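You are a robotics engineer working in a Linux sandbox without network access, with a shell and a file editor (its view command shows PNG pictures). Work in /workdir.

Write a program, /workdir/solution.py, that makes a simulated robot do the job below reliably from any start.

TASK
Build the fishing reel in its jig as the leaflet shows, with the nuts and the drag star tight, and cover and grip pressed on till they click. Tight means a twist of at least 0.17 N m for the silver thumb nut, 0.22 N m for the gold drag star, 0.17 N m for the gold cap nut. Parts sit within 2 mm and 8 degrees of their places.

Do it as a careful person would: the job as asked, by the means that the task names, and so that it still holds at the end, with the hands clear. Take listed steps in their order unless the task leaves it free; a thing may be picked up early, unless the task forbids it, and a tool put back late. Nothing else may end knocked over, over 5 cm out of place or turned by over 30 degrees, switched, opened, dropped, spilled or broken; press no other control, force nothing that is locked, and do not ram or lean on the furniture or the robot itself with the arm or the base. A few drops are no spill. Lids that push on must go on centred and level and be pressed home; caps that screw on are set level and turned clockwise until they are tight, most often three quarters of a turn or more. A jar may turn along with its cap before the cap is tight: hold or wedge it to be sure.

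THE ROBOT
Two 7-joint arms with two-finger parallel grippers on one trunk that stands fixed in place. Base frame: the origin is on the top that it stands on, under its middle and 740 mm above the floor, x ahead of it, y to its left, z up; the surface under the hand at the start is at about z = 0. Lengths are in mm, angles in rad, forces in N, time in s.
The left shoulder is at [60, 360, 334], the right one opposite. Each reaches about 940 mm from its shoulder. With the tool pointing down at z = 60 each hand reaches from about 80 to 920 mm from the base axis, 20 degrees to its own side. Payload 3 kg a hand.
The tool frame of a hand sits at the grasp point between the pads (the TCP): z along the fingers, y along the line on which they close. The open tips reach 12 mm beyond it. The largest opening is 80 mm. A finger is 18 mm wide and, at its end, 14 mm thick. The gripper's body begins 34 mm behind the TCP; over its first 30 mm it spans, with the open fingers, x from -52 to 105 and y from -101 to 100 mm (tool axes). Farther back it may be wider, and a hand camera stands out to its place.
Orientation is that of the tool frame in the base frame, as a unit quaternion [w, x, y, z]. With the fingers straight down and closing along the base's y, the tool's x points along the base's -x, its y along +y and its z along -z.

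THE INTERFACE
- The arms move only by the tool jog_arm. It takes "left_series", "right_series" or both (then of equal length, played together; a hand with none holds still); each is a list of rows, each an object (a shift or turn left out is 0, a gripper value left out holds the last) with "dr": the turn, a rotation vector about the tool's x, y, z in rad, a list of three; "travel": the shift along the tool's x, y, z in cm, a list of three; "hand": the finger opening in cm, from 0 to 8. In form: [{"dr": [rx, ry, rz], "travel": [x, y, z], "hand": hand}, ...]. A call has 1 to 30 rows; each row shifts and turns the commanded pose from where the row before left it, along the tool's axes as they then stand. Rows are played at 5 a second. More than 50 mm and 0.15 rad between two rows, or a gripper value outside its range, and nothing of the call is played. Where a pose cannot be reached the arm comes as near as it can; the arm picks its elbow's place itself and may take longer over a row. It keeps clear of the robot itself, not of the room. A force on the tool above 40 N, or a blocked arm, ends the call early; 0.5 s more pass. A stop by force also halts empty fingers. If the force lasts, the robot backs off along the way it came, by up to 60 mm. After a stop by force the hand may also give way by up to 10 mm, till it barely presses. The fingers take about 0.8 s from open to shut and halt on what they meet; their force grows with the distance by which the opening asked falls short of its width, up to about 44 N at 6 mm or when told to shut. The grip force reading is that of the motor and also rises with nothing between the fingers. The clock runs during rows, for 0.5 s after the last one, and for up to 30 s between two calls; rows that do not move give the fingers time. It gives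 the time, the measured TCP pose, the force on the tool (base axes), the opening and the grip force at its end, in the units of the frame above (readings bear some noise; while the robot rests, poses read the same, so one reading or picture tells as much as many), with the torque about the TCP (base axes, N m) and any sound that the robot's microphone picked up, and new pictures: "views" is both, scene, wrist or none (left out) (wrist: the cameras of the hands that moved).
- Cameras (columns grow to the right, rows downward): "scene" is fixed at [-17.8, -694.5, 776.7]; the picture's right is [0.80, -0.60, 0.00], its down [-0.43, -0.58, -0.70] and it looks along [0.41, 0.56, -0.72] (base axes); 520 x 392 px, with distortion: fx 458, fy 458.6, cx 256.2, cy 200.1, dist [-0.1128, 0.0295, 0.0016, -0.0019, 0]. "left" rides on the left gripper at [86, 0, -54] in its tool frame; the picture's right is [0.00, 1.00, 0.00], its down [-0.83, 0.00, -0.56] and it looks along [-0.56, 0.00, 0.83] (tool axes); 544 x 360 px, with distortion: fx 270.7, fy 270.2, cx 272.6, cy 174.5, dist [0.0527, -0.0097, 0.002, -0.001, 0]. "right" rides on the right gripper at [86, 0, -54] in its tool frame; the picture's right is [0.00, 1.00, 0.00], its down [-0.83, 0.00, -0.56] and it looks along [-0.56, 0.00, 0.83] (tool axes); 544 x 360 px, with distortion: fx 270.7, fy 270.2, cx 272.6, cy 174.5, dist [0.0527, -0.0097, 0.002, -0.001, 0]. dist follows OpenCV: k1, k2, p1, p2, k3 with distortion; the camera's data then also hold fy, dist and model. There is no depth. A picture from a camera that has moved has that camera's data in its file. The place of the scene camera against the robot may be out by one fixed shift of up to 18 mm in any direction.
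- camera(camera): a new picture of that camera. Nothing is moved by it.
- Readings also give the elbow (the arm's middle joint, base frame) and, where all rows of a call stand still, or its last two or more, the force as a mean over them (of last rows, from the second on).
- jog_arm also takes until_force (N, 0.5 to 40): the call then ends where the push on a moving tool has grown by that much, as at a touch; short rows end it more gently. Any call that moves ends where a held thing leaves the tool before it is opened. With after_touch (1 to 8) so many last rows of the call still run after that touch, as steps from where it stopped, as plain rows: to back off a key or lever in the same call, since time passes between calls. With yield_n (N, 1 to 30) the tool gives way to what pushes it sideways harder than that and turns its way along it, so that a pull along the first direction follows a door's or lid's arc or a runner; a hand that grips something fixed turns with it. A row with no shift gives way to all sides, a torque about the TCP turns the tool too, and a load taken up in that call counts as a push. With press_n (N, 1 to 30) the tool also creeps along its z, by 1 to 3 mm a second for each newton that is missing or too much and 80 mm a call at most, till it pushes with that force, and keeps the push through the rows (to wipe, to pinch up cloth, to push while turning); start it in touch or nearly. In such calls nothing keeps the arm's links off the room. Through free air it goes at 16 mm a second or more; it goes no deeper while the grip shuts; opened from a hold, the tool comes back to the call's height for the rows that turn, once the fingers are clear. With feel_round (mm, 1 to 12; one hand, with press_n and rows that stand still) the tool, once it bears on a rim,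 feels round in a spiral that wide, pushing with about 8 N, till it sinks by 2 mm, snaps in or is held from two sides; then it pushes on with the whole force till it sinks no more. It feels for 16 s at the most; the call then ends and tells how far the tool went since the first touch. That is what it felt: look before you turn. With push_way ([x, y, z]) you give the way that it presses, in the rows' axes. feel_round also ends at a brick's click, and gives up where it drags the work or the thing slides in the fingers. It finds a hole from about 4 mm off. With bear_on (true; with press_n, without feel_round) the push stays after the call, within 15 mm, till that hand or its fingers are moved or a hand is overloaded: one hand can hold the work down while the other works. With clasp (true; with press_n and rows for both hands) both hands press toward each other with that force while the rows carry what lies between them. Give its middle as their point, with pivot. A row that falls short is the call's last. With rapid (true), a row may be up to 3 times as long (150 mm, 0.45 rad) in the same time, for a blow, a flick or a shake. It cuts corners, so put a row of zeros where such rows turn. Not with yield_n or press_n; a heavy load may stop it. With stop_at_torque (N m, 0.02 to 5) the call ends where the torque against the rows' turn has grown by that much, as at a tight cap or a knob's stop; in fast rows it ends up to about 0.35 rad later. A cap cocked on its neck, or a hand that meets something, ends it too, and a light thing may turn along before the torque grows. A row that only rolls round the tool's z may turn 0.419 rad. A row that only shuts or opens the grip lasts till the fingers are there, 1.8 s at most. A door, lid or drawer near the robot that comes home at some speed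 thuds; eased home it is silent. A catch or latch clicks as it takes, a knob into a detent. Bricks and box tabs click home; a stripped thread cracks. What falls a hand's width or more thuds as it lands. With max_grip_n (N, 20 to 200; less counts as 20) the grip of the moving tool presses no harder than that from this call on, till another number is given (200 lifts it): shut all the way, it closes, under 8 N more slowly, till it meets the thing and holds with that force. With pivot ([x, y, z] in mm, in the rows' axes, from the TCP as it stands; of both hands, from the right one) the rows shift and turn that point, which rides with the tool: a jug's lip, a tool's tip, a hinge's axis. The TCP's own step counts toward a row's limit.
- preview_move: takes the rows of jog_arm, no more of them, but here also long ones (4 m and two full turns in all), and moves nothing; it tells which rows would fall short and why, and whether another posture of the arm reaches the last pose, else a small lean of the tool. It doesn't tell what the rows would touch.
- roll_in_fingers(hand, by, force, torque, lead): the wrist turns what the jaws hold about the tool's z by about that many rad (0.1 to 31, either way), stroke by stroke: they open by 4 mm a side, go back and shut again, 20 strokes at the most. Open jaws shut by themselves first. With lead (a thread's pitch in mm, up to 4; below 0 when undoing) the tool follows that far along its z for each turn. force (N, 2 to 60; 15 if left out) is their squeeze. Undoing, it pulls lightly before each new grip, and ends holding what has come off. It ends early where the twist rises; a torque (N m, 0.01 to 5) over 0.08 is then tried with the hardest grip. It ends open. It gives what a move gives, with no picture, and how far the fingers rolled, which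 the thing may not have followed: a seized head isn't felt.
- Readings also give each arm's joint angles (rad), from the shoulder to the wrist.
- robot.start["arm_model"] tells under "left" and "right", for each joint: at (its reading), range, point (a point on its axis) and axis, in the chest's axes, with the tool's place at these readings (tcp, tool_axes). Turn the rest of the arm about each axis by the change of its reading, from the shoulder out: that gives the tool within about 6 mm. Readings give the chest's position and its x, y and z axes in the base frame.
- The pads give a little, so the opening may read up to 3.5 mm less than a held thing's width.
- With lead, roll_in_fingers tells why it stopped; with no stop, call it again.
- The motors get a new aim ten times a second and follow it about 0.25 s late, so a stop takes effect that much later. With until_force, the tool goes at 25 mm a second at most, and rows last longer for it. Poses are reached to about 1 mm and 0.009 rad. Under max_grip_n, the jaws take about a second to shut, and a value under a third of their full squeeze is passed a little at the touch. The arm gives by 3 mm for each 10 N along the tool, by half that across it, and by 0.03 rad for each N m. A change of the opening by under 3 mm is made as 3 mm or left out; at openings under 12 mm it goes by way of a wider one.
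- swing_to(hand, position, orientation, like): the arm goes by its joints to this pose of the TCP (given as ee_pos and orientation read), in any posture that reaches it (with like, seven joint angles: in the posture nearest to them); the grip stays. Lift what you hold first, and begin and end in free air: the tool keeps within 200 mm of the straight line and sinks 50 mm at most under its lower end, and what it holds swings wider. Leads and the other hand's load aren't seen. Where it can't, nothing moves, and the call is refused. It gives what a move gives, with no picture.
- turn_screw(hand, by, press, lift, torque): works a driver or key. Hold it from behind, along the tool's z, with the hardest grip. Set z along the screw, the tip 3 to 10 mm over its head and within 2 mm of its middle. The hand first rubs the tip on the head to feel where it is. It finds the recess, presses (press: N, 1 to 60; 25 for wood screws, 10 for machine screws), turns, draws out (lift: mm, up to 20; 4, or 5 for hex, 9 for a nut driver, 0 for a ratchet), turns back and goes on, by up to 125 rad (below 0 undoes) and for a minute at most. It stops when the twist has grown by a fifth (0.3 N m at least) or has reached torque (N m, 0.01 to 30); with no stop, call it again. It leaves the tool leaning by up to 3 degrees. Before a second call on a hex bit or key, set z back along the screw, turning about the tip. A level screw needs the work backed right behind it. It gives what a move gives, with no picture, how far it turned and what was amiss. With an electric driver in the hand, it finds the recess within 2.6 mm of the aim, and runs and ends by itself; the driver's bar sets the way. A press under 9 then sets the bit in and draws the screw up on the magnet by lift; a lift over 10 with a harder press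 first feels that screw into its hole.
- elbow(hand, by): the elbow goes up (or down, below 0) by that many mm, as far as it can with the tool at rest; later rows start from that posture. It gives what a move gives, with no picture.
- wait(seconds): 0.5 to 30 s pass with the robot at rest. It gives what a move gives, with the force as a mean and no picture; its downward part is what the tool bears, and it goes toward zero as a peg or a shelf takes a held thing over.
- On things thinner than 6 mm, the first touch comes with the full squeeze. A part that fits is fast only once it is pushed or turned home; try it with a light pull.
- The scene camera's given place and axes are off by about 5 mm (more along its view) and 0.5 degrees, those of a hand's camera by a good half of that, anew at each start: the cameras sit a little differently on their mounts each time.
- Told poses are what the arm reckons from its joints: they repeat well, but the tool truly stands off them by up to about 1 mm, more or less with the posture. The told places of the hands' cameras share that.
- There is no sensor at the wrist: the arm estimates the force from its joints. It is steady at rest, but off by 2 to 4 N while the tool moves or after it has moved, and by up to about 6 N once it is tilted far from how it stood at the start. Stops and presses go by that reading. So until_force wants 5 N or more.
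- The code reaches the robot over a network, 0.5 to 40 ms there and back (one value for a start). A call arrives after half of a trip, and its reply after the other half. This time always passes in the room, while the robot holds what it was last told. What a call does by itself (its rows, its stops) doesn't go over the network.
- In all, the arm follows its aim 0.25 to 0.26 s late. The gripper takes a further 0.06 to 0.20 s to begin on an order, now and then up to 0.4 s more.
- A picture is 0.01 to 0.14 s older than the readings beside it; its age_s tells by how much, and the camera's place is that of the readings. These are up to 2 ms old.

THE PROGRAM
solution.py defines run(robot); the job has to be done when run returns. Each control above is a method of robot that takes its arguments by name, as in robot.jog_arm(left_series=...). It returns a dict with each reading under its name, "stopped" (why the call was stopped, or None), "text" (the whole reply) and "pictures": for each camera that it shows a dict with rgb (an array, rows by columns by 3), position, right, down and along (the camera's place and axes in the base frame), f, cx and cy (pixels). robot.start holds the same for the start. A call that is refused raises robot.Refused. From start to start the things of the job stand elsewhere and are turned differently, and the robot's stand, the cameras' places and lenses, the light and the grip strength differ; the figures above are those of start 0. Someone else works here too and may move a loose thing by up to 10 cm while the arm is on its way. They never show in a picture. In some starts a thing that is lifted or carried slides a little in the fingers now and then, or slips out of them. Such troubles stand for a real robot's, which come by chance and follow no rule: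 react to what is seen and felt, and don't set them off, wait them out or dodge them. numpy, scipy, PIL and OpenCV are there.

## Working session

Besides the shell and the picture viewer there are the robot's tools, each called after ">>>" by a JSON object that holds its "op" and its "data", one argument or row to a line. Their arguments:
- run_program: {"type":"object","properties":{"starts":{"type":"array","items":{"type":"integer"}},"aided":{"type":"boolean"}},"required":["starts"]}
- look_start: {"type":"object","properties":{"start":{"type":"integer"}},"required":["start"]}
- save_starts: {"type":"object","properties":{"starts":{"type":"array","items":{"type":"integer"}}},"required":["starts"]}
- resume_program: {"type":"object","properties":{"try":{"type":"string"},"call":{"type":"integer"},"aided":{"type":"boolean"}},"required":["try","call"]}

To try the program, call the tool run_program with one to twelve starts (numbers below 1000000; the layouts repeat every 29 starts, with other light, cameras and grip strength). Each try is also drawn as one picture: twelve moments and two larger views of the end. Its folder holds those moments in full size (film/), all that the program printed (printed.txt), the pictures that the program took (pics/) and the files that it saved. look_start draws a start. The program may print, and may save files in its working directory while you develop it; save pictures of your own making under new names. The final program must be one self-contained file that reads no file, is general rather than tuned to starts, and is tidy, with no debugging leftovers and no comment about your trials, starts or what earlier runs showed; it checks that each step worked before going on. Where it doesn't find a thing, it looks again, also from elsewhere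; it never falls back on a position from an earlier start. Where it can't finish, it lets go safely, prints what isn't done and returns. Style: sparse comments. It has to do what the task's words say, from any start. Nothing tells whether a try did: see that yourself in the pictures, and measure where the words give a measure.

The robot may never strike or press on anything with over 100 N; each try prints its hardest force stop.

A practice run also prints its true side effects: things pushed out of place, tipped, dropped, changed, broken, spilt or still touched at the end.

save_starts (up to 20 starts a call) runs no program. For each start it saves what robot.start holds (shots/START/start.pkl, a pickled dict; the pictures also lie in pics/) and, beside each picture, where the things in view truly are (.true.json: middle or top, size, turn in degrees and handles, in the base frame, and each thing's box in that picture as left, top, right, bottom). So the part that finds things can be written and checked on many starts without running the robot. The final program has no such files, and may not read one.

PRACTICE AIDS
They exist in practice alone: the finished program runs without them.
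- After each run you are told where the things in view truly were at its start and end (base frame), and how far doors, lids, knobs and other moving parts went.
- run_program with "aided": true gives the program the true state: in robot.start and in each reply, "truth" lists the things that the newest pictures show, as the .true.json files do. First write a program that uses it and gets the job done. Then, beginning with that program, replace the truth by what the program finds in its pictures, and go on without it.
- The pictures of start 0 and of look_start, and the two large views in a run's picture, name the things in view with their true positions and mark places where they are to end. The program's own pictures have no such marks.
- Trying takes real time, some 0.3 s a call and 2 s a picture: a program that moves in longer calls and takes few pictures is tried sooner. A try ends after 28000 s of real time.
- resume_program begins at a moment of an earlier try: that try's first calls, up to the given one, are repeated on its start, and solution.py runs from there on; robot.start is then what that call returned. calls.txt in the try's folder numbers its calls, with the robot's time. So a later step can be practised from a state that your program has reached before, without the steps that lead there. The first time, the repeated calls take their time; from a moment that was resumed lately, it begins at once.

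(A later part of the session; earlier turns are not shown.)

```bash
cd /workdir/runs; grep -v 'found\|stroke\|  held\|push' 032_start32/log.txt | sed -n 1,110p | cut -c1-210
```

```text
[40]   survey for None (spool head plate foot crank cover star bush gear cap pillar pillar nut nut pinion steel washer sleeve black washer black washer grip)
[89] mat ((0.00 -599.19) (698.66 597.81)) jig (284.66 0.81) missing () /workdir/runs/032_start32
[90] == STEP 0 bush t 179.60 real 366.52 cpu 109.53 MB 448
[99] plan bush (190.09 169.61 7.97) 0.00 <0.9 -0.6 0.0 y-164.0 t0> True 3.79 right drop 0.00 hold (-3.00 0.00 20.70) lean -8.00 cpu 25.93
[108]   there? 0.73 0.36 1.00 False 0
[108] TROUBLE the bush seems to have been moved
[114] plan bush (190.30 169.74 7.99) 0.00 <0.7 -0.7 0.0 y-164.0 t0> True 3.79 right drop 0.00 hold (-3.00 0.00 20.70) lean -8.00 cpu 23.13
[120]   there? 0.48 0.32 1.00 False 1
[120]   pick shift (-0.10 0.08 -0.01) tilt 0.00 <0.8 -0.8 0.0 y-164.0 t0> q (0.30 2.00) (0.37 0.46 0.40 0.39)
[123]   gap 21.10 22 17.00 (-0.18 0.12 0.21) (0.60 -0.10 -1.40)
[131]   host tail plate (0.09 -0.22 0.53) (-0.03 0.09 0.06) (0.36 0.21 0.20 0.14 0.15) yaw 0.01 -
[134]    lower -0.02 (0.80 0.00 -0.70) False 
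[134]   inserted (0.31 -0.27 2.98) drop 0.00 inside 5.00
[142]   host tail plate (-0.19 0.02 -0.18) (0.07 -0.02 -0.08) (0.34 0.26 0.22 0.12 0.13) yaw -0.07 -
[142]   check (0.12 4.24 5.82 7.58) (0.70 0.46 0.39 0.34) 0 (0.42 -0.23 0.12) true <0.1 -0.4 -0.1 y121.0 t0>
[143] == STEP 1 spool t 303.20 real 570.97 cpu 170.27 MB 448
[156] plan spool (452.79 479.15 46.30) 9.10 <0.2 -0.2 0.7 y141.0 t10> True 0.17 left drop 0.00 hold (0.00 0.00 87.50) lean 15.00 cpu 0.61
[163]   there? 0.72 0.67 1.00 False 0
[163]   pick shift (0.31 0.24 0.22) tilt 9.35 <-0.1 -0.4 0.5 y141.0 t10> q (0.71 1.81) (0.19 0.26 0.25 0.24 0.32)
[166]   gap 6.70 6.20 17.90 (-0.28 -0.30 0.21) (-1.70 -1.20 -0.20)
[175]   host tail plate (0.78 -0.36 0.34) (0.02 -0.01 0.16) (0.37 0.26 0.28 0.20 0.18) yaw 0.10 -
[178]    lower -0.23 (-0.90 -1.00 -2.00) False 
[178]   inserted (0.40 0.19 2.77) drop 0.00 inside 11.20
[185]   host tail plate (-0.02 -0.25 -0.36) (0.05 -0.06 -0.10) (0.31 0.26 0.25 0.21 0.20) yaw -0.01 -
[185]   check (0.18 4.52 6.04 7.69) (0.64 0.38 0.34 0.31) 0 (0.35 0.79 0.18) true <-0.4 -0.4 -0.2 y-157.0 t0>
[186] == STEP 2 foot t 371.30 real 628.74 cpu 180.00 MB 448
[194] plan foot (486.38 313.63 13.35) 90.00 <-0.4 -0.6 -0.4 y80.0 t90> True 4.33 right drop 50.00 hold (0.00 0.00 48.00) lean 60.00 cpu 6.84
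[203]   there? 0.72 0.38 1.00 False 0
[203]   pick shift (0.16 0.47 -0.27) tilt 90.00 <-0.5 -1.1 -0.1 y80.0 t90> q (0.54 1.87) (0.37 0.33 0.35 0.24 0.22)
[206]   gap 56.50 57 17.90 (-0.34 -0.18 0.15) (-1.30 -1.10 1.00)
[215]   host tail plate (-0.18 1.18 0.26) (-0.01 -0.02 0.06) (0.30 0.21 0.26 0.17 0.17) yaw 0.05 -
[218]    lower 0.07 (1.10 -0.40 -1.00) False 
[218]   inserted (-0.48 -0.05 50.07) drop 50.00 inside 68.40
[228]   host tail plate (-0.23 -0.35 -0.35) (0.07 0.09 -0.39) (0.26 0.23 0.23 0.15 0.17) yaw -0.34 -
[228]   check (-0.09 4.13 5.75 7.13) (0.59 0.32 0.31 0.27) 0 (-0.71 0.70 -0.09) true <0.9 -0.8 0.5 y-90.0 t0>
[229] == STEP 3 pillar t 443.90 real 701.93 cpu 195.31 MB 448
[234] plan pillar (274.93 286.74 41.95) 0.00 <1.1 -0.7 0.1 y-91.0 t0> True 1.28 right drop 0.00 hold (6.00 0.00 52.50) lean 15.00 cpu 3.69
[240]   there? 0.48 0.46 1.00 False 0
[240]   pick shift (0.37 -0.05 0.09) tilt 0.00 <0.7 -0.7 -0.0 y-91.0 t0> q (0.42 2.00) (0.31 0.30 0.29 0.33)
[243]   gap 12.20 13 16.30 (-0.99 0.24 -0.12) (0.70 -0.20 -0.50)
[250]   host tail plate (0.25 0.05 -0.84) (-0.05 -0.01 0.38) (0.32 0.22 0.30 0.19 0.18) yaw 0.04 -
[254]    lower 0.14 (0.10 -0.60 -1.80) False 
[254]   inserted (0.02 -0.96 3.14) drop 0.00 inside 81.90
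[262]   host tail plate (0.11 0.12 0.54) (0.05 -0.12 -0.00) (0.25 0.21 0.22 0.17 0.17) yaw 0.04 -
[262]   check (0.28 4.30 6.02 7.34) (0.60 0.43 0.48 0.46) 0 (0.27 -0.09 0.28) true <0.8 -1.0 0.1 y-178.0 t0>
[263] == STEP 4 pillar t 504.70 real 757.34 cpu 204.95 MB 448
[268] plan pillar (273.98 232.00 41.99) 0.00 <1.0 -1.0 0.0 y-91.0 t0> True 1.15 right drop 6.00 hold (-3.00 0.00 60.00) lean 15.00 cpu 3.83
[274]   there? 0.46 0.35 1.00 False 0
[274]   pick shift (0.26 -0.38 0.08) tilt 0.00 <0.8 -0.6 -0.1 y-91.0 t0> q (0.33 2.00) (0.21 0.27 0.34 0.33)
[277]   gap 12.20 13 16.10 (-0.25 0.08 0.00) (0.70 -0.10 -0.40)
[284]   host tail plate (-0.01 0.16 -0.16) (-0.04 0.03 -0.10) (0.30 0.24 0.22 0.18 0.18) yaw -0.06 -
[288]    lower 1.37 (0.70 0.20 -1.80) False 
[290]    lower 1.07 (0.20 -0.10 -2.30) False 
[292]    lower 0.87 (0.10 -0.20 -2.10) False 
[292]   inserted (-0.11 -0.38 6.87) drop 6.00 inside 81.90
[299]   host tail plate (-0.07 -0.15 0.03) (0.08 -0.02 -0.08) (0.25 0.20 0.20 0.15 0.15) yaw -0.14 -
[299]   check (0.13 7.38 4.38 5.98) (0.54 0.41 0.42 0.40) 0 (-0.06 0.15 0.13) true <0.2 -0.2 0.3 y-170.0 t0>
[300] == STEP 5 head plate t 568.00 real 825.29 cpu 215.21 MB 448
[304] plan head plate (391.07 192.05 47.18) 0.00 <-0.1 -1.1 0.8 y-91.0 t0> True 0.04 left drop 0.00 hold (-25.00 0.00 46.50) lean 15.00 cpu 1.15
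[314]   there? 0.81 0.53 0.83 False 0
[314]   pick shift (0.83 -0.66 -0.09) tilt 0.00 <-0.9 -0.4 0.9 y-91.0 t0> q (0.65 1.83) (0.22 0.23 0.33 0.31)
[317]   gap 11.90 12 18.40 (-0.04 -0.21 0.19) (-0.40 -0.80 -0.70)
[318]   holes 1.00
[324]   host tail plate (0.40 -0.67 0.58) (-0.05 0.08 0.21) (0.31 0.23 0.23 0.18 0.17) yaw 0.07 -
[327]    lower -0.11 (-1.00 -2.10 -4.60) False 
[327]   inserted (-0.22 0.11 2.89) drop 0.00 inside 17.80
[334]   host tail plate (-0.42 -0.32 0.14) (-0.04 -0.03 -0.47) (0.35 0.34 0.33 0.23 0.23) yaw -0.40 -
[334]   check (-0.46 4.45 5.90 7.45) (0.62 0.44 0.41 0.42) 0 (0.16 0.16 -0.46) true <-0.3 0.2 0.3 y-90.0 t0>
[335] == STEP 6 nut t 617.80 real 878.06 cpu 224.01 MB 448
[342] plan nut (403.40 35.15 7.06) 0.00 <-0.4 -0.1 -0.1 y162.0 t0> True 0.87 right drop 0.00 hold (0.00 0.00 16.50) lean 0.00 cpu 1.24
[352]   there? 0.80 -0.68 1.00 True 0
[352] TROUBLE the nut seems to have been moved
[360]   gone nut (403.40 35.15 7.06) <56.6 16.9 -0.1 y165.0 t0>
[372] plan nut (455.67 -18.81 7.03) 0.00 <0.3 -1.2 -0.0 y-27.0 t0> True 0.56 right drop 0.00 hold (0.00 0.00 16.50) lean 0.00 cpu 0.98
[379]   there? 0.82 0.76 1.00 False 0
[379]   pick shift (0.27 0.44 0.05) tilt 0.00 <0.1 -1.6 -0.1 y-27.0 t0> q (0.71 2.00) (0.33 0.29 0.31 0.40)
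[382]   gap 24.10 25 17.80 (0.36 -0.34 -0.22) (0.20 0.10 -0.90)
[389]   host frame (-0.40 0.35 -0.23) (0.02 0.01 0.37) (0.26 0.14 0.18 0.09 0.09) yaw -0.03 <0.2 -0.1 0.0 y-90.0 t0>
[392]    lower 6.38 (0.90 -1.00 0.80) True 
[393]   inserted (-0.16 0.66 6.38) drop 0.00 inside 7.80
[393]   screw (0.00 88.00) 6.60 (1.03 0.12 0.05 2.56 -0.02 0.46 -0.99)
[529]   host frame (-0.43 0.68 -0.56) (0.10 0.12 -2.43) (0.25 0.27 0.21 0.23 0.20) yaw -2.46 <0.6 0.3 0.6 y-92.0 t0>
[529]   check (0.05 4.54 6.17 7.81) (0.83 0.27 0.27 0.28) 0 (-0.29 0.44 0.05) true <0.3 -0.1 0.3 y90.0 t0>
[530] == STEP 7 nut t 857.00 real 1307.32 cpu 242.78 MB 448
[535] plan nut (459.30 52.82 6.99) 0.00 <0.7 -0.8 0.0 y165.0 t0> True 0.31 left drop 0.00 hold (0.00 0.00 15.00) lean 0.00 cpu 0.81
[545]   there? 0.78 0.41 1.00 False 0
[545]   pick shift (0.96 -0.78 0.34) tilt 0.00 <-0.3 -0.0 -0.3 y165.0 t0> q (0.69 2.00) (0.10 0.14 0.34 0.32)
[548]   gap 24.50 25 17.70 (-0.21 0.14 0.23) (0.80 -0.60 -0.10)
[555]   host frame (0.27 0.09 0.50) (-0.06 -0.12 -0.08) (0.25 0.19 0.18 0.13 0.13) yaw -2.54 <0.4 0.1 0.1 y-92.0 t0>
[558]    lower 6.53 (-0.40 -0.10 -0.30) True 
[559]   inserted (-0.23 -0.05 6.53) drop 0.00 inside 7.80
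[559]   screw (0.00 88.00) 6.30 (1.06 0.12 0.03 2.57 -0.01 0.45 0.53)
[701]   host frame (0.51 0.27 -0.43) (-0.00 -0.15 -0.62) (0.22 0.21 0.15 0.16 0.15) yaw -3.16 <-0.0 -0.1 0.5 y-93.0 t0>
[701]   check (-0.01 4.31 6.19 9.12) (0.78 0.27 0.21 0.30) 0 (0.28 -0.21 -0.01) true <-0.1 0.4 0.3 y138.0 t0>
[702] == STEP 8 pinion t 1068.10 real 1693.16 cpu 251.40 MB 448
[707] plan pinion (172.81 -198.60 6.05) 0.00 <-0.8 0.6 -0.0 y-10.0 t0> True 2.14 left drop 3.00 hold (0.00 0.00 17.00) lean 30.00 cpu 7.96
[716]   there? 0.47 0.12 1.00 False 0
[716] TROUBLE the pinion seems to have been moved
[722] plan pinion (172.93 -198.47 6.05) 180.00 <-0.9 0.5 -0.1 y-10.0 t0> True 2.13 left drop 3.00 hold (0.00 0.00 17.00) lean 30.00 cpu 6.75
[731]   there? 0.46 0.17 1.00 False 1
[731]   pick shift (-0.10 0.13 0.08) tilt 0.00 <-0.8 0.3 -0.1 y-10.0 t0> q (0.29 2.00) (0.23 0.29 0.27 0.27)
[734]   gap 13.00 13.60 18.20 (-0.43 0.12 0.01) (-0.80 -1.20 -1.00)
[741]   host frame (0.47 0.28 -0.01) (0.01 0.11 0.21) (0.32 0.26 0.24 0.10 0.09) yaw -2.95 <-0.6 -0.4 0.5 y-93.0 t0>
[744]    lower -0.27 (-0.50 -1.80 -0.40) False 
[744]   inserted (0.19 -0.19 2.73) drop 3.00 inside 12.80
[751]   host frame (-0.36 -0.09 -0.16) (-0.01 -0.06 -0.00) (0.30 0.23 0.21 0.12 0.13) yaw -2.95 <-0.2 -0.3 0.7 y-93.0 t0>
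[751]   check (-0.05 7.45 4.48 6.02) (0.51 0.17 0.19 0.16) 0 (0.30 0.01 -0.05) true <-0.5 -0.3 0.3 y-35.0 t0>
[752] == STEP 9 gear t 1145.90 real 1769.84 cpu 275.77 MB 448
[757] plan gear (391.64 -62.59 5.10) 0.00 <0.4 0.6 -0.1 y161.0 t0> True 2.91 right drop 18.00 hold (0.00 0.00 17.00) lean 30.00 cpu 33.28
[767]   there? 0.73 0.66 1.00 False 0
```

```bash
cd /workdir/runs; for s in 32 36; do echo == $s; sed -n '/STEP 17/,$p' 032_start$s/log.txt | grep -v '  held' | cut -c1-230 | head -48; done
```

```text
== 32
[1131] == STEP 17 cap t 1752.90 real 2673.52 cpu 418.03 MB 449
[1139] plan cap (465.91 -362.29 17.36) 0.00 - True 1.65 right drop 0.00 hold (0.00 0.00 15.50) lean 0.00 cpu 1.10
[1145]   there? 0.81 0.84 1.00 False 0
[1145]   pick shift (0.03 0.15 0.27) tilt 0.00 - q (0.79 2.00) (0.28 0.33 0.39 0.37 0.41)
[1148]   gap 23.80 24.80 17.80 (0.08 0.56 -0.57) (1.10 -1.00 -1.00)
[1155]   host frame (-0.09 0.03 0.21) (-0.05 0.08 -0.11) (0.34 0.27 0.26 0.18 0.17) yaw -2.99 <0.6 -0.6 1.0 y-93.0 t0>
[1158]    lower 6.73 (0.10 -0.50 0.20) True 
[1159]   inserted (-0.16 0.25 6.73) drop 0.00 inside 7.20
[1159]   screw (0.00 216.00) 7.30 (1.02 -0.13 0.06 2.67 0.01 0.61 0.76)
[1164]    stroke 0.00 122.21 False 0.34 23.80 17.40 ((-1.00 -1.90) (0.00 0.10)) (-0.10 -0.18) -0.01 5.80 ()
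[1169]    stroke 0.00 122.21 False 0.68 24.10 16.90 ((-2.80 -1.10) (-0.60 0.60)) (-0.44 -0.23) 0.00 4.80 ()
[1173]    stroke 0.00 122.12 False 1.02 24.30 17.10 ((-2.10 1.70) (-0.10 0.50)) (-0.66 -0.01) -0.19 4.50 
[1177]    stroke 0.00 122.28 False 1.36 23.90 17.20 ((-0.30 4.50) (2.40 0.80)) (-0.45 0.52) -0.14 3.80 
[1181]    stroke 0.00 121.96 False 1.70 23.90 17.70 ((5.00 1.10) (3.40 1.60)) (0.39 0.79) 0.07 4.10 
[1185]    stroke 0.00 121.14 False 2.03 23.90 18.70 ((4.80 -2.90) (3.10 1.60)) (1.18 0.66) -0.07 4.40 
[1189]    stroke 0.00 121.55 False 2.37 23.90 17.70 ((0.50 -6.40) (0.10 0.70)) (1.24 0.09) 0.06 3.90 
[1193]    stroke 0.00 121.55 False 2.71 24.10 18.40 ((-1.00 -5.30) (-4.40 -1.00)) (0.70 -0.54) -0.05 3.10 
[1197]    stroke 0.00 120.98 False 3.04 24.10 18.10 ((-5.90 -5.60) (-0.20 -0.90)) (0.09 -1.19) 0.10 3.20 
[1201]    stroke 0.00 121.39 True 3.38 0.00 6.90 ((-4.60 -7.50) (-0.10 -0.60)) (-0.38 -2.00) 0.04 1.00 
[1204] TROUBLE the cap is not held as it should be
[1214] TROUBLE the reel does not stand in its jig as it should
[1220] TROUBLE the reel does not stand in its jig as it should
[1226] TROUBLE the reel does not stand in its jig as it should
[1232] TROUBLE the reel does not stand in its jig as it should
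[1234] Traceback (most recent call last):
  File "solution.py", line 2276, in run
    checkpoint(bench); Fitting(STEPS[DEV['step']],bench).complete(); flush(); DEV['step']+=1
                       ~~~~~~~~~~~~~~~~~~~~~~~~~~~~~~~~~~~~~~~~~~^^
  File "solution.py", line 1947, in complete
    raise trouble or Trouble(f"the {self.kind} does not go into its place")
  File "solution.py", line 1939, in complete
    elif self.verify():
         ~~~~~~~~~~~^^
  File "solution.py", line 2129, in verify
    place, hanging = self.locate(views)
                     ~~~~~~~~~~~^^^^^^^
  File "solution.py", line 2108, in locate
    self.find_host(views, 0.1 if self.step.finish == "screw" else 0.7)
    ~~~~~~~~~~~~~~^^^^^^^^^^^^^^^^^^^^^^^^^^^^^^^^^^^^^^^^^^^^^^^^^^^^
  File "solution.py", line 2054, in find_host
    raise Trouble("the reel does not stand in its jig as it should")
<run_path>.Trouble: the reel does not stand in its jig as it should

[1236] END 17 3111.11
== 36
[1169] == STEP 17 cap t 1863.30 real 2811.95 cpu 423.87 MB 446
[1175] plan cap (431.06 -27.79 7.10) 0.00 - True 1.95 right drop 0.00 hold (0.00 0.00 15.50) lean 0.00 cpu 1.33
[1183]   there? 0.81 0.81 1.00 False 0
[1183]   pick shift (-0.28 -0.18 0.23) tilt 0.00 - q (0.78 2.00) (0.38 0.35 0.36 0.31)
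[1186]   gap 23.80 24.80 19.30 (-0.46 -0.03 0.03) (-2.00 0.80 1.40)
[1194]   host frame (0.10 -0.08 0.16) (-0.03 0.03 -0.01) (0.35 0.31 0.33 0.21 0.20) yaw -3.17 <-0.7 -0.2 -0.3 y-93.0 t0>
[1197]    lower 6.33 (-3.10 1.10 1.10) True 
[1198]   inserted (-0.63 -0.03 6.33) drop 0.00 inside 7.20
[1198]   screw (0.00 216.00) 6.30 (1.07 -0.13 -0.00 2.67 -0.01 0.60 0.78)
[1203]    stroke 0.00 122.19 False 0.34 23.80 18.50 ((-1.00 -2.00) (2.00 -1.60)) (0.10 -0.36) 0.22 5.90 ()
[1208]    stroke 0.00 122.35 False 0.68 24.00 19.60 ((-2.20 6.20) (4.00 1.00)) (0.28 0.36) 0.07 4.80 ()
[1212]    stroke 0.00 121.94 False 1.02 24.00 19.40 ((2.90 2.80) (3.20 -0.20)) (0.89 0.62) 0.09 4.60 
[1216]    stroke 0.00 121.53 False 1.36 24.10 18.80 ((0.40 -3.70) (1.70 2.10)) (1.10 0.46) 0.04 5.00 
[1220]    stroke 0.00 121.94 False 1.69 24.10 18.90 ((-3.40 -6.00) (0.80 0.10)) (0.84 -0.13) 0.08 4.10 
[1224]    stroke 0.00 121.46 False 2.03 23.80 18.30 ((-2.40 -4.30) (-4.00 0.60)) (0.20 -0.50) 0.06 4.40 
[1228]    stroke 0.00 121.21 False 2.37 24.10 19.10 ((-7.80 -4.10) (-4.40 -2.10)) (-1.02 -1.12) 0.16 2.40 
[1232]    stroke 0.00 121.21 False 2.71 24.10 18.60 ((-6.70 2.10) (-1.00 -0.50)) (-1.79 -0.96) 0.05 2.00 
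[1236]    stroke 0.00 121.37 False 3.04 23.90 18.90 ((-4.70 3.20) (-2.50 -1.10)) (-2.51 -0.75) 0.05 4.00 
[1240]    stroke 0.00 121.46 False 3.38 23.90 19.00 ((-2.10 7.00) (2.20 2.10)) (-2.50 0.16) 0.08 4.40 
[1244]    stroke 0.00 120.95 False 3.72 24.00 18.40 ((0.60 5.20) (-1.60 2.70)) (-2.60 0.95) 0.04 4.30 
[1247] TROUBLE the cap is not held as it should be
[1257] TROUBLE the reel does not stand in its jig as it should
[1263] TROUBLE the reel does not stand in its jig as it should
[1269] TROUBLE the reel does not stand in its jig as it should
[1275] TROUBLE the reel does not stand in its jig as it should
[1277] Traceback (most recent call last):
  File "solution.py", line 2276, in run
    checkpoint(bench); Fitting(STEPS[DEV['step']],bench).complete(); flush(); DEV['step']+=1
                       ~~~~~~~~~~~~~~~~~~~~~~~~~~~~~~~~~~~~~~~~~~^^
  File "solution.py", line 1947, in complete
    raise trouble or Trouble(f"the {self.kind} does not go into its place")
  File "solution.py", line 1939, in complete
    elif self.verify():
         ~~~~~~~~~~~^^
  File "solution.py", line 2129, in verify
    place, hanging = self.locate(views)
                     ~~~~~~~~~~~^^^^^^^
  File "solution.py", line 2108, in locate
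    self.find_host(views, 0.1 if self.step.finish == "screw" else 0.7)
    ~~~~~~~~~~~~~~^^^^^^^^^^^^^^^^^^^^^^^^^^^^^^^^^^^^^^^^^^^^^^^^^^^^
  File "solution.py", line 2054, in find_host
    raise Trouble("the reel does not stand in its jig as it should")
<run_path>.Trouble: the reel does not stand in its jig as it should

[1279] END 17 3471.85
```

```bash
cd /workdir/runs; for s in 33 35; do echo == $s; sed -n '/STEP 17/,/STEP 18/p' 032_start$s/log.txt | grep -v '  held' | cut -c1-200 | head -62; done
```

```text
== 33
[1269] == STEP 17 cap t 2034.70 real 3114.34 cpu 504.57 MB 449
[1275] plan cap (407.13 -59.15 7.01) 0.00 - True 1.95 right drop 0.00 hold (0.00 0.00 15.50) lean 0.00 cpu 1.70
[1283]   there? 0.83 0.80 1.00 False 0
[1283]   pick shift (0.25 0.07 0.24) tilt 0.00 - q (0.80 2.00) (0.34 0.28 0.24 0.29)
[1286]   gap 24.10 24.80 19.40 (0.05 -0.52 -0.14) (-0.60 0.20 0.40)
[1294]   host frame (0.08 -0.20 -0.51) (-0.01 0.07 0.17) (0.26 0.23 0.23 0.14 0.14) yaw -2.80 <-0.1 0.4 1.2 y-93.0 t0>
[1297]    lower 6.06 (1.00 0.20 0.60) True 
[1298]   inserted (-0.22 0.31 6.06) drop 0.00 inside 7.20
[1298]   screw (0.00 216.00) 6.20 (1.02 -0.13 0.04 2.67 0.01 0.60 0.77)
[1303]    stroke 0.00 122.48 False 0.34 23.80 18.50 ((-1.20 -1.80) (0.00 0.70)) (-0.12 -0.11) 0.06 6.00 ()
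[1308]    stroke 0.00 122.64 False 0.68 23.80 19.60 ((-2.40 -0.80) (-0.40 0.60)) (-0.40 -0.13) 0.12 5.20 ()
[1312]    stroke 0.00 122.73 False 1.02 23.80 17.90 ((2.20 1.80) (-0.10 -0.50)) (-0.19 0.00) 0.07 4.60 
[1316]    stroke 0.00 122.80 False 1.36 24.10 19.30 ((1.80 2.00) (-0.10 0.30)) (-0.02 0.23) 0.16 3.80 
[1320]    stroke 0.00 122.80 False 1.70 24.10 18.80 ((3.40 -1.50) (0.10 -0.40)) (0.33 0.04) 0.12 3.50 
[1324]    stroke 0.00 122.89 False 2.05 24.10 20.10 ((0.80 -5.10) (-1.20 0.10)) (0.29 -0.46) 0.01 2.70 
[1328]    stroke 0.00 122.41 False 2.39 23.80 19.40 ((-3.10 -5.00) (-3.60 -2.00)) (-0.38 -1.16) 0.13 3.10 
[1332]    stroke 0.00 122.31 False 2.73 23.80 19.20 ((-5.90 -1.20) (-5.10 -3.90)) (-1.48 -1.67) 0.14 3.00 
[1336]    stroke 0.00 122.48 False 3.07 23.80 17.70 ((-5.80 5.00) (-2.70 -1.10)) (-2.33 -1.28) 0.13 3.10 
[1340]    stroke 0.00 122.89 False 3.41 23.80 18.90 ((-1.00 6.00) (-0.20 -0.10)) (-2.45 -0.69) 0.07 3.40 
[1344]    stroke 0.00 122.31 False 3.75 23.80 19.40 ((1.70 4.50) (3.80 2.30)) (-1.90 -0.01) 0.07 3.30 
[1348]    stroke 0.00 114.74 True 4.07 0.00 19.70 ((3.10 4.00) (-1.70 -0.20)) (-1.76 0.37) 0.19 0.10 
[1350] TROUBLE the hand cannot turn round the cap
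[1358]   host frame (-0.19 -0.45 0.55) (0.01 0.04 2.86) (0.20 0.16 0.21 0.14 0.18) yaw 0.06 <0.1 -0.2 0.6 y-90.0 t0>
[1358]   check (0.10 4.17 6.21 7.66) (0.65 0.26 0.19 0.16) 0 (-0.16 -0.68 0.10) true -
[1363]   gap 24.10 24.80 18.90 (-0.34 0.19 -0.10) (0.20 2.00 0.20)
[1365]    lower 0.10 (0.20 2.00 0.10) False 
[1365]   inserted (-0.24 -0.46 0.10) drop 0.00 inside 7.20
[1365]   screw (0.00 216.00) 0.20 (0.98 -0.12 0.09 2.68 0.02 0.58 0.70)
[1370]    stroke 0.00 71.75 False 0.20 23.80 25.20 ((0.10 -0.30) (0.00 0.10)) (0.01 -0.02) 0.27 0.70 ()
[1375]    stroke 0.00 9.50 True 0.23 23.40 24.70 ((0.10 0.80) (-0.10 -0.50)) (0.01 0.01) 0.04 0.60 ()
[1380]    stroke 0.00 71.50 False 0.42 23.80 25.40 ((0.70 -0.50) (0.00 -0.70)) (0.08 -0.11) 0.16 0.50 ()
[1385]    stroke 0.00 71.75 False 0.62 23.80 24.00 ((0.90 3.20) (-3.20 1.50)) (-0.15 0.36) 0.26 0.80 ()
[1390]    stroke 0.00 36.85 True 0.73 23.80 24.50 ((2.80 0.30) (-0.40 3.40)) (0.09 0.73) 0.02 0.60 ()
[1395]    stroke 0.00 11.46 True 0.76 23.40 25.00 ((-1.20 0.10) (-1.40 1.20)) (-0.17 0.86) 0.10 0.60 ()
[1400]    stroke 0.00 71.86 False 0.96 23.80 25.00 ((0.80 -2.00) (0.30 -1.00)) (-0.06 0.56) 0.21 0.70 ()
[1405]    stroke 0.00 72.01 False 1.16 23.80 24.60 ((1.10 2.60) (-0.50 1.70)) (-0.00 0.99) 0.12 0.50 ()
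[1411]   host frame (0.44 0.24 -0.77) (-0.02 0.02 -3.74) (0.24 0.24 0.18 0.24 0.18) yaw -3.68 <-0.3 0.6 1.4 y-93.0 t0>
[1411]   check (-0.03 4.49 6.21 7.56) (0.64 0.26 0.24 0.24) 0 (-0.32 0.01 -0.03) true -
[1412] == STEP 18 grip t 2247.60 real 3688.22 cpu 516.08 MB 449
== 35
[1220] == STEP 17 cap t 1904.40 real 2865.86 cpu 413.05 MB 462
[1228] plan cap (253.60 -370.40 7.10) 0.00 <0.4 0.4 -0.1 y144.0 t0> True 4.44 right drop 0.00 hold (0.00 0.00 15.50) lean 0.00 cpu 1.59
[1238]   there? 0.70 0.70 1.00 False 0
[1238]   pick shift (0.14 0.22 0.23) tilt 0.00 <0.3 0.2 -0.3 y144.0 t0> q (0.75 2.00) (0.45 0.42 0.32 0.25)
[1241]   gap 23.90 24.80 17.70 (0.11 0.10 -0.38) (-0.30 -0.50 -1.50)
[1251]   host frame (0.30 -0.22 0.51) (-0.01 0.03 -0.01) (0.28 0.23 0.22 0.14 0.13) yaw -3.13 <0.1 0.5 1.2 y-93.0 t0>
[1254]    lower 6.52 (0.80 -0.80 0.40) True 
[1255]   inserted (0.06 0.36 6.52) drop 0.00 inside 7.20
[1255]   screw (0.00 72.00) 6.90 (1.14 0.10 0.02 2.38 -0.01 0.66 0.70)
[1260]    stroke 0.00 72.51 False 0.20 23.90 17.20 ((-0.60 -1.90) (0.00 0.10)) (-0.06 -0.18) -0.02 5.40 (((259.00 102.00 171.00) -116.00 0))
[1265]    stroke 0.00 72.15 False 0.40 23.90 17.10 ((-2.00 -2.70) (-0.40 1.00)) (-0.30 -0.35) -0.16 5.90 (((259.00 102.00 171.00) 172.00 0))
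[1270]    stroke 0.00 72.05 False 0.60 24.10 19.60 ((0.40 -1.10) (-0.30 0.60)) (-0.29 -0.40) 0.01 5.20 (((259.00 102.00 171.00) 100.00 0))
[1274]    stroke 0.00 72.05 False 0.80 23.70 18.40 ((-0.60 0.00) (0.10 1.00)) (-0.34 -0.30) 0.05 4.80 
[1278]    stroke 0.00 72.15 False 1.00 24.40 18.60 ((0.30 -1.70) (0.10 0.00)) (-0.30 -0.47) 0.05 5.00 
[1282]    stroke 0.00 72.05 False 1.20 23.90 18.20 ((0.20 -1.00) (-0.20 0.50)) (-0.30 -0.52) 0.07 4.70 
[1286]    stroke 0.00 71.90 False 1.40 24.10 19.10 ((-0.40 -0.70) (-0.50 0.20)) (-0.39 -0.57) 0.01 4.30 
[1290]    stroke 0.00 71.90 False 1.60 24.10 19.60 ((0.20 -1.00) (0.50 -0.10)) (-0.32 -0.68) -0.12 3.90 
[1294]    stroke 0.00 72.26 False 1.80 23.70 17.60 ((-0.40 -0.10) (-0.10 0.80)) (-0.37 -0.61) -0.05 4.50 
[1298]    stroke 0.00 71.79 False 2.00 24.10 19.10 ((0.40 -0.80) (-0.40 0.00)) (-0.37 -0.69) 0.00 4.10 
[1302]    stroke 0.00 72.30 False 2.20 23.70 17.20 ((-0.50 -0.30) (0.00 -0.10)) (-0.42 -0.73) 0.12 4.10 
[1306]    stroke 0.00 72.15 False 2.40 24.10 18.90 ((-2.90 1.50) (0.20 0.40)) (-0.69 -0.54) 0.03 3.80 
[1310]    stroke 0.00 72.26 False 2.60 24.10 18.50 ((2.70 -2.30) (0.00 -0.20)) (-0.42 -0.79) 0.19 3.50 
[1314]    stroke 0.00 71.90 False 2.80 23.90 18.10 ((-0.30 0.60) (-0.80 0.50)) (-0.53 -0.68) 0.03 3.00 
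[1318]    stroke 0.00 71.90 False 3.00 24.40 19.40 ((0.20 -0.20) (-0.30 0.30)) (-0.54 -0.67) -0.11 2.20 
[1322]    stroke 0.00 72.05 False 3.20 23.90 17.60 ((-0.10 0.20) (-0.20 0.30)) (-0.57 -0.62) 0.12 2.30 
[1326]    stroke 0.00 71.90 False 3.40 24.10 17.60 ((-0.40 0.10) (-0.30 -0.30)) (-0.64 -0.64) 0.15 2.00 
[1330]    stroke 0.00 72.05 False 3.60 23.90 18.20 ((0.30 -0.30) (0.20 0.00)) (-0.59 -0.67) -0.02 2.40 
[1334]    stroke 0.00 72.05 False 3.80 23.70 18.10 ((-0.40 0.30) (0.00 0.00)) (-0.63 -0.64) -0.03 2.20 
[1338]    stroke 0.00 72.05 False 4.00 24.10 18.80 ((-0.50 0.20) (0.10 0.30)) (-0.67 -0.59) 0.01 1.80 
[1342]    stroke 0.00 71.90 False 4.20 23.90 17.80 ((0.10 -0.10) (-0.90 0.00)) (-0.75 -0.60) -0.12 1.80 
[1346]    stroke 0.00 72.00 False 4.40 24.10 19.10 ((0.10 -0.20) (0.20 0.20)) (-0.72 -0.60) -0.02 1.20 
[1350]    stroke 0.00 72.15 False 4.60 24.10 19.10 ((-0.40 0.10) (-1.50 -3.00)) (-0.91 -0.89) 0.03 1.10 
[1354]    stroke 0.00 72.05 False 4.80 23.90 17.40 ((0.40 0.40) (-0.10 0.10)) (-0.88 -0.84) -0.17 1.00 
[1358]    stroke 0.00 71.90 False 5.00 24.10 19.20 ((-0.10 -0.10) (0.20 0.00)) (-0.87 -0.85) 0.16 1.40 
[1362]    stroke 0.00 72.00 False 5.20 23.70 17.30 ((-0.60 0.40) (-0.40 0.00)) (-0.97 -0.81) -0.21 1.10 
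[1366]    stroke 0.00 72.05 False 5.40 24.10 19.70 ((-0.50 -0.80) (0.40 -0.10)) (-0.98 -0.90) 0.01 0.30 
[1370]    stroke 0.00 72.05 False 5.60 24.10 19.10 ((-0.10 0.10) (-0.40 -0.10)) (-1.03 -0.90) -0.03 0.50 
[1374]    stroke 0.00 34.21 False 5.70 23.90 17.80 ((-0.20 0.50) (-0.10 -0.30)) (-1.06 -0.88) -0.01 -0.20 
[1379]    stroke 0.00 71.90 False 5.90 23.70 39.70 ((-0.50 1.30) (0.10 -2.10)) (-1.10 -0.96) 0.11 -0.30 (((259.00 101.00 166.00) -8.00 0))
[1384]    stroke 0.00 25.84 True 5.97 23.50 39.70 ((-1.20 1.60) (0.40 -1.00)) (-1.18 -0.90) -0.02 0.40 (((259.00 101.00 166.00) -34.00 0))
[1389]    stroke 0.00 8.23 True 5.99 23.50 39.90 ((-0.20 0.10) (1.80 -1.80)) (-1.02 -1.07) 0.09 0.30 (((259.00 101.00 166.00) -41.00 0))
[1394]    stroke 0.00 5.30 True 6.01 23.30 40.30 ((1.10 -0.60) (0.10 0.40)) (-0.90 -1.09) -0.34 0.60 (((260.00 102.00 166.00) -41.00 0))
[1399]    stroke 0.00 71.38 False 6.21 23.70 40.80 ((-0.40 -0.90) (0.00 0.00)) (-0.94 -1.18) 0.21 0.00 (((259.00 102.00 166.00) -56.00 0))
[1404]    stroke 0.00 71.68 False 6.41 23.50 39.40 ((2.10 2.90) (-1.50 2.10)) (-0.88 -0.68) 0.36 0.70 (((260.00 102.00 166.00) -56.00 0))
[1410]   host frame (0.33 0.17 0.06) (-0.02 -0.05 0.52) (0.28 0.28 0.28 0.19 0.19) yaw -2.61 <-0.2 0.3 1.2 y-93.0 t0>
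[1410]   check (0.02 4.25 6.17 7.61) (0.69 0.34 0.26 0.24) 0 (-0.22 0.14 0.02) true <-0.1 -0.2 0.3 y-56.0 t0>
[1411] == STEP 18 grip t 2138.70 real 3500.70 cpu 422.51 MB 462
```

```bash
cd /workdir/runs; awk '$1>=1158 && $1<=1204' 032_start32/trace.txt | cut -c1-260; for s in 30 39; do grep -h '  screw' 032_start$s/log.txt; done; grep -h '  screw' 032_start3[2356]/log.txt 028*/log.txt
```

```text
1158 1791.0 right jog_arm {'right_series': 9, 'until_force': '8'} -> (259.20 3.20 181.50) q (1.02 -0.13 0.05 2.67 0.01 0.61 0.76) F (0.10 -0.50 0.20) gap 23.8  stopped in row 7 (right hand): the force on the tool changed by as much as was asked; the commanded 
1159 1792.1 right jog_arm {'right_series': 3} -> (259.20 3.20 181.50) q (1.02 -0.13 0.06 2.67 0.01 0.61 0.76) F (-1.10 -2.40 5.30) gap 23.8  
1160 1793.5 right jog_arm {'right_series': 1, 'max_grip_n': '20'} -> (259.10 3.10 181.40) q (1.02 -0.13 0.06 2.67 0.01 0.61 0.76) F (-0.10 -0.50 -0.20) gap 32.8  
1161 1794.2 right jog_arm {'right_series': 1, 'pivot': '(-0.00 0.00 0.00)', 'rapid': 'True'} -> (259.30 2.90 180.20) q (1.01 -0.13 0.06 2.67 0.01 0.60 0.76) F (-0.40 0.20 -0.50) gap 32.8  
1162 1795.5 right jog_arm {'right_series': 1, 'max_grip_n': '20'} -> (259.30 3.00 180.20) q (1.01 -0.13 0.06 2.67 0.01 0.60 0.76) F (-0.40 0.30 -0.40) gap 23.8  
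1163 1799.0 right jog_arm {'right_series': 9, 'pivot': '(-0.00 0.00 0.00)', 'rapid': 'True'} -> (259.30 2.90 180.00) q (-0.38 -1.11 1.46 2.56 1.22 1.25 2.08) F (-2.40 -1.70 6.80) gap 23.8  
1165 1801.2 right jog_arm {'right_series': 1, 'max_grip_n': '20'} -> (259.30 2.90 179.90) q (-0.37 -1.11 1.46 2.56 1.22 1.25 2.08) F (0.40 -0.60 -1.20) gap 31.9  
1166 1803.8 right jog_arm {'right_series': 10, 'pivot': '(-0.00 0.00 0.00)', 'rapid': 'True'} -> (259.90 2.70 180.20) q (-0.20 -0.44 1.34 2.63 0.67 0.74 -1.36) F (0.60 -1.70 -1.10) gap 31.9  
1167 1804.9 right jog_arm {'right_series': 1, 'max_grip_n': '20'} -> (259.40 2.60 179.90) q (-0.20 -0.44 1.34 2.63 0.67 0.74 -1.35) F (0.00 -1.10 -0.70) gap 24.3  
1168 1807.2 right jog_arm {'right_series': 9, 'pivot': '(-0.00 0.00 0.00)', 'rapid': 'True'} -> (259.20 2.70 179.00) q (-0.37 -1.12 1.46 2.56 1.23 1.25 2.07) F (-1.70 0.40 2.90) gap 24.1  
1170 1808.5 right jog_arm {'right_series': 1, 'max_grip_n': '20'} -> (259.20 2.70 179.00) q (-0.37 -1.12 1.46 2.56 1.23 1.25 2.08) F (0.40 -1.30 -1.20) gap 32.2  
1171 1811.0 right jog_arm {'right_series': 10, 'pivot': '(-0.00 0.00 0.00)', 'rapid': 'True'} -> (259.40 1.90 179.30) q (-0.21 -0.45 1.34 2.63 0.68 0.75 -1.37) F (-0.30 -0.10 -0.30) gap 32.2  
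1172 1812.2 right jog_arm {'right_series': 1, 'max_grip_n': '20'} -> (259.40 1.90 179.20) q (-0.21 -0.45 1.35 2.63 0.68 0.75 -1.36) F (-0.40 0.40 -0.10) gap 24.3  
1173 1814.5 right jog_arm {'right_series': 9, 'pivot': '(-0.00 0.00 0.00)', 'rapid': 'True'} -> (258.80 2.80 178.70) q (-0.37 -1.13 1.46 2.57 1.24 1.25 2.07) F (-1.00 3.40 2.80) gap 24.3  
1174 1816.3 right jog_arm {'right_series': 1, 'max_grip_n': '20'} -> (258.80 3.10 178.60) q (-0.37 -1.12 1.47 2.56 1.24 1.25 2.07) F (-0.70 -1.10 -0.50) gap 32.2  
1175 1818.8 right jog_arm {'right_series': 10, 'pivot': '(-0.00 0.00 0.00)', 'rapid': 'True'} -> (257.90 1.50 178.70) q (-0.21 -0.46 1.35 2.63 0.70 0.75 -1.38) F (1.00 -0.30 -1.50) gap 32.2  
1176 1819.9 right jog_arm {'right_series': 1, 'max_grip_n': '20'} -> (258.50 1.60 178.80) q (-0.21 -0.47 1.35 2.63 0.70 0.75 -1.37) F (3.40 0.50 -1.20) gap 23.9  
1177 1822.2 right jog_arm {'right_series': 9, 'pivot': '(-0.00 0.00 0.00)', 'rapid': 'True'} -> (257.50 2.60 178.00) q (-0.37 -1.12 1.47 2.57 1.23 1.25 2.08) F (4.50 0.90 2.50) gap 23.9  
1178 1824.0 right jog_arm {'right_series': 1, 'max_grip_n': '20'} -> (258.00 2.70 177.80) q (-0.37 -1.12 1.47 2.56 1.23 1.25 2.09) F (-0.50 -0.20 -1.60) gap 32.0  
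1179 1826.5 right jog_arm {'right_series': 10, 'pivot': '(-0.00 0.00 0.00)', 'rapid': 'True'} -> (256.80 2.30 178.40) q (-0.13 -0.37 1.27 2.65 0.58 0.69 -1.29) F (0.60 -0.90 -2.00) gap 32.0  
1180 1827.6 right jog_arm {'right_series': 1, 'max_grip_n': '20'} -> (257.80 2.50 178.70) q (-0.13 -0.37 1.27 2.65 0.58 0.69 -1.28) F (4.00 0.70 -0.90) gap 23.9  
1181 1829.9 right jog_arm {'right_series': 9, 'pivot': '(-0.00 0.00 0.00)', 'rapid': 'True'} -> (256.70 3.20 178.30) q (-0.36 -1.10 1.47 2.56 1.22 1.24 2.08) F (5.30 -3.70 2.90) gap 23.9  
1182 1832.2 right jog_arm {'right_series': 1, 'max_grip_n': '20'} -> (257.10 2.40 177.90) q (-0.36 -1.10 1.47 2.57 1.22 1.24 2.09) F (0.50 -0.80 -1.70) gap 31.9  
1183 1834.7 right jog_arm {'right_series': 10, 'pivot': '(-0.00 0.00 0.00)', 'rapid': 'True'} -> (255.90 4.90 178.30) q (-0.12 -0.35 1.27 2.64 0.55 0.68 -1.27) F (0.30 -0.60 -0.50) gap 31.9  
1184 1836.2 right jog_arm {'right_series': 1, 'max_grip_n': '20'} -> (256.70 5.00 178.60) q (-0.12 -0.35 1.26 2.65 0.55 0.67 -1.27) F (3.40 1.00 0.70) gap 23.8  
1185 1838.6 right jog_arm {'right_series': 9, 'pivot': '(-0.00 0.00 0.00)', 'rapid': 'True'} -> (256.90 5.70 178.60) q (-0.37 -1.10 1.47 2.56 1.22 1.24 2.07) F (0.50 -7.80 9.50) gap 23.9  
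1186 1840.4 right jog_arm {'right_series': 1, 'max_grip_n': '20'} -> (256.70 4.40 178.40) q (-0.37 -1.10 1.47 2.56 1.22 1.24 2.07) F (0.00 -1.40 -0.60) gap 31.9  
1187 1842.9 right jog_arm {'right_series': 10, 'pivot': '(-0.00 0.00 0.00)', 'rapid': 'True'} -> (256.60 7.30 177.40) q (-0.21 -0.42 1.36 2.63 0.66 0.72 -1.35) F (0.90 -2.10 -1.30) gap 31.9  
1188 1844.2 right jog_arm {'right_series': 1, 'max_grip_n': '20'} -> (256.80 7.30 177.40) q (-0.21 -0.43 1.36 2.62 0.66 0.72 -1.34) F (1.00 -1.40 -0.30) gap 23.9  
1189 1847.0 right jog_arm {'right_series': 9, 'pivot': '(-0.00 0.00 0.00)', 'rapid': 'True'} -> (258.00 8.40 178.10) q (-0.38 -1.10 1.48 2.55 1.22 1.23 2.08) F (-0.40 -5.60 5.70) gap 23.9  
1190 1848.7 right jog_arm {'right_series': 1, 'max_grip_n': '20'} -> (257.90 7.40 177.50) q (-0.38 -1.10 1.48 2.55 1.22 1.23 2.07) F (0.60 -0.30 -0.20) gap 32.0  
1191 1851.2 right jog_arm {'right_series': 10, 'pivot': '(-0.00 0.00 0.00)', 'rapid': 'True'} -> (259.20 9.20 176.60) q (-0.23 -0.42 1.38 2.62 0.65 0.72 -1.35) F (0.60 -0.90 -1.10) gap 32.0  
1192 1852.5 right jog_arm {'right_series': 1, 'max_grip_n': '20'} -> (258.40 8.80 176.20) q (-0.23 -0.42 1.38 2.62 0.66 0.72 -1.34) F (-3.80 -1.90 0.00) gap 23.8  
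1193 1855.0 right jog_arm {'right_series': 9, 'pivot': '(-0.00 0.00 0.00)', 'rapid': 'True'} -> (261.50 8.60 177.30) q (-0.39 -1.09 1.48 2.54 1.22 1.23 2.07) F (-5.90 -7.20 6.50) gap 24.1  
1194 1856.7 right jog_arm {'right_series': 1, 'max_grip_n': '20'} -> (260.90 8.20 177.10) q (-0.39 -1.09 1.48 2.55 1.22 1.23 2.07) F (0.00 -1.60 -0.40) gap 32.0  
1195 1859.2 right jog_arm {'right_series': 10, 'pivot': '(-0.00 0.00 0.00)', 'rapid': 'True'} -> (261.20 9.60 176.30) q (-0.24 -0.40 1.38 2.62 0.63 0.72 -1.34) F (-3.70 -0.60 -0.40) gap 32.8  
1196 1860.5 right jog_arm {'right_series': 1, 'max_grip_n': '20'} -> (261.50 9.10 176.10) q (-0.24 -0.40 1.38 2.62 0.63 0.72 -1.34) F (-3.90 -1.50 -0.80) gap 24.1  
1197 1862.9 right jog_arm {'right_series': 9, 'pivot': '(-0.00 0.00 0.00)', 'rapid': 'True'} -> (265.50 6.90 177.40) q (-0.40 -1.06 1.48 2.54 1.20 1.21 2.06) F (-7.30 -7.30 6.30) gap 24.1  
1198 1864.6 right jog_arm {'right_series': 1, 'max_grip_n': '20'} -> (264.00 7.10 176.90) q (-0.40 -1.06 1.48 2.54 1.20 1.21 2.06) F (-2.70 0.20 -0.10) gap 32.6  
1199 1867.1 right jog_arm {'right_series': 10, 'pivot': '(-0.00 0.00 0.00)', 'rapid': 'True'} -> (266.50 8.70 176.40) q (-0.23 -0.35 1.35 2.62 0.57 0.69 -1.31) F (-3.50 -0.40 -0.60) gap 32.8  
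1200 1868.2 right jog_arm {'right_series': 1, 'max_grip_n': '20'} -> (265.80 7.90 175.90) q (-0.23 -0.36 1.36 2.62 0.57 0.69 -1.30) F (-3.60 -1.00 -0.20) gap 24.1  
1201 1871.2 right jog_arm {'right_series': 9, 'pivot': '(-0.00 0.00 0.00)', 'rapid': 'True'} -> (271.60 3.70 175.20) q (-0.42 -1.06 1.49 2.54 1.21 1.20 2.05) F (-0.70 -3.40 0.10) gap 0.0  stopped in row 9 (right hand): the held thing left the tool; the command
1202 1872.3 right jog_arm {'right_series': 1, 'max_grip_n': '20'} -> (271.60 3.70 175.10) q (-0.42 -1.06 1.49 2.54 1.21 1.20 2.05) F (0.10 -1.40 -0.50) gap 32.0  
1203 1874.0 right jog_arm {'right_series': 6, 'pivot': '(-0.00 0.00 0.00)', 'rapid': 'True'} -> (259.00 0.70 176.80) q (-0.30 -0.72 1.45 2.60 0.97 0.92 0.08) F (2.00 -2.50 0.90) gap 31.7  
1204 1875.7 right jog_arm {'right_series': 1, 'max_grip_n': '20'} -> (259.20 0.70 176.30) q (-0.31 -0.72 1.45 2.60 0.97 0.92 0.09) F (0.70 -0.80 -1.00) gap 0.0  
[377]   screw (0.00 88.00) 5.60 (1.06 0.12 0.03 2.56 -0.01 0.46 -0.99)
[544]   screw (0.00 72.00) 6.10 (1.02 0.11 0.07 2.57 -0.03 0.45 0.53)
[1098]   screw (0.00 216.00) 8.00 (0.99 -0.08 0.06 2.69 0.01 0.53 0.98)
[1270]   screw (-24.00 72.00) 6.40 (0.96 -0.14 0.10 2.68 0.03 0.60 0.98)
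[351]   screw (0.00 88.00) 6.40 (1.17 0.31 0.01 2.24 0.00 0.59 -0.93)
[516]   screw (0.00 88.00) 5.70 (0.92 -0.07 0.05 2.84 -0.00 0.38 0.40)
[961]   screw (-80.00 136.00) 8.00 (1.13 0.16 0.04 2.36 -0.01 0.62 -0.69)
[1108]   screw (-16.00 200.00) 7.30 (1.08 0.10 0.08 2.38 -0.01 0.67 0.34)
[393]   screw (0.00 88.00) 6.60 (1.03 0.12 0.05 2.56 -0.02 0.46 -0.99)
[559]   screw (0.00 88.00) 6.30 (1.06 0.12 0.03 2.57 -0.01 0.45 0.53)
[1013]   screw (-80.00 136.00) 8.50 (1.03 -0.10 0.02 2.71 0.02 0.55 -0.77)
[1159]   screw (0.00 216.00) 7.30 (1.02 -0.13 0.06 2.67 0.01 0.61 0.76)
[509]   screw (0.00 88.00) 6.00 (1.01 0.12 0.07 2.57 -0.03 0.45 -0.98)
[678]   screw (0.00 88.00) 6.60 (0.97 0.12 0.12 2.57 -0.03 0.45 0.51)
[1154]   screw (0.00 216.00) 8.40 (0.99 -0.07 0.05 2.68 0.00 0.54 0.99)
[1298]   screw (0.00 216.00) 6.20 (1.02 -0.13 0.04 2.67 0.01 0.60 0.77)
[1365]   screw (0.00 216.00) 0.20 (0.98 -0.12 0.09 2.68 0.02 0.58 0.70)
[395]   screw (0.00 88.00) 5.80 (1.11 0.32 0.06 2.25 -0.02 0.58 -0.90)
[611]   screw (0.00 88.00) 6.70 (0.93 -0.08 0.04 2.84 0.01 0.38 0.39)
[1097]   screw (-144.00 72.00) 8.20 (1.09 0.15 0.07 2.38 -0.02 0.61 -1.92)
[1255]   screw (0.00 72.00) 6.90 (1.14 0.10 0.02 2.38 -0.01 0.66 0.70)
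[399]   screw (0.00 88.00) 7.00 (1.04 0.12 0.04 2.56 -0.01 0.47 -0.99)
[572]   screw (0.00 88.00) 6.10 (1.04 0.12 0.05 2.56 -0.02 0.47 0.54)
[1051]   screw (-80.00 136.00) 8.10 (1.00 -0.06 0.08 2.66 0.01 0.54 -0.81)
[1198]   screw (0.00 216.00) 6.30 (1.07 -0.13 -0.00 2.67 -0.01 0.60 0.78)
[525]   screw (0.00 88.00) 6.50 (0.99 0.12 0.09 2.56 -0.03 0.47 -0.99)
[719]   screw (0.00 72.00) 6.00 (1.05 0.12 0.04 2.57 -0.02 0.45 0.54)
[1258]   screw (-144.00 72.00) 7.00 (1.04 -0.07 0.00 2.68 0.00 0.53 1.02)
[1374]   screw (-120.00 96.00) 3.90 (1.04 -0.05 0.02 2.67 0.00 0.52 -0.04)
[1402]   screw (-80.00 136.00) 0.40 (1.10 -0.04 -0.03 2.67 0.00 0.51 -0.69)
[1483]   screw (-16.00 200.00) 0.30 (1.20 -0.07 -0.12 2.70 -0.02 0.51 -1.75)
[1706]   screw (-144.00 72.00) 10.10 (1.00 -0.15 0.06 2.68 0.04 0.62 0.98)
[486]   screw (0.00 88.00) 6.00 (1.07 0.12 0.01 2.56 -0.00 0.46 -1.01)
[750]   screw (0.00 72.00) 4.90 (1.03 0.12 0.06 2.57 -0.02 0.45 0.50)
[1499]   screw (-144.00 72.00) 8.10 (1.00 -0.07 0.05 2.68 -0.01 0.53 1.01)
[1520]   screw (-144.00 72.00) 8.20 (1.00 -0.07 0.05 2.68 0.00 0.53 0.58)
[1551]   screw (-128.00 88.00) 5.10 (0.99 -0.06 0.07 2.67 0.00 0.53 0.21)
[472]   screw (0.00 88.00) 6.20 (1.15 0.22 -0.01 2.41 0.00 0.52 -0.97)
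[663]   screw (0.00 72.00) 6.30 (0.87 0.02 0.16 2.71 -0.02 0.41 0.47)
[1200]   screw (-120.00 96.00) 8.40 (0.95 -0.18 0.04 2.81 0.01 0.52 0.08)
[1228]   screw (-96.00 120.00) 7.60 (1.02 -0.17 -0.02 2.80 -0.00 0.52 -0.39)
[1266]   screw (-48.00 168.00) 3.70 (1.15 -0.18 -0.14 2.82 -0.06 0.50 -1.26)
[1432]   screw (0.00 216.00) 6.50 (1.00 -0.27 -0.01 2.82 -0.01 0.59 -2.54)
[403]   screw (0.00 88.00) 6.40 (1.16 0.21 -0.02 2.41 0.01 0.52 -0.98)
[573]   screw (0.00 72.00) 6.60 (0.97 0.01 0.06 2.71 -0.01 0.41 0.43)
[1108]   screw (-72.00 144.00) 8.10 (1.05 0.05 0.08 2.52 -0.01 0.57 -0.75)
[1335]   screw (0.00 216.00) 6.50 (0.98 -0.26 0.01 2.81 0.01 0.59 -2.39)
[380]   screw (0.00 88.00) 6.50 (1.18 0.32 -0.01 2.25 -0.00 0.58 -0.91)
[563]   screw (0.00 72.00) 6.50 (0.98 -0.08 -0.02 2.84 0.00 0.38 0.42)
```

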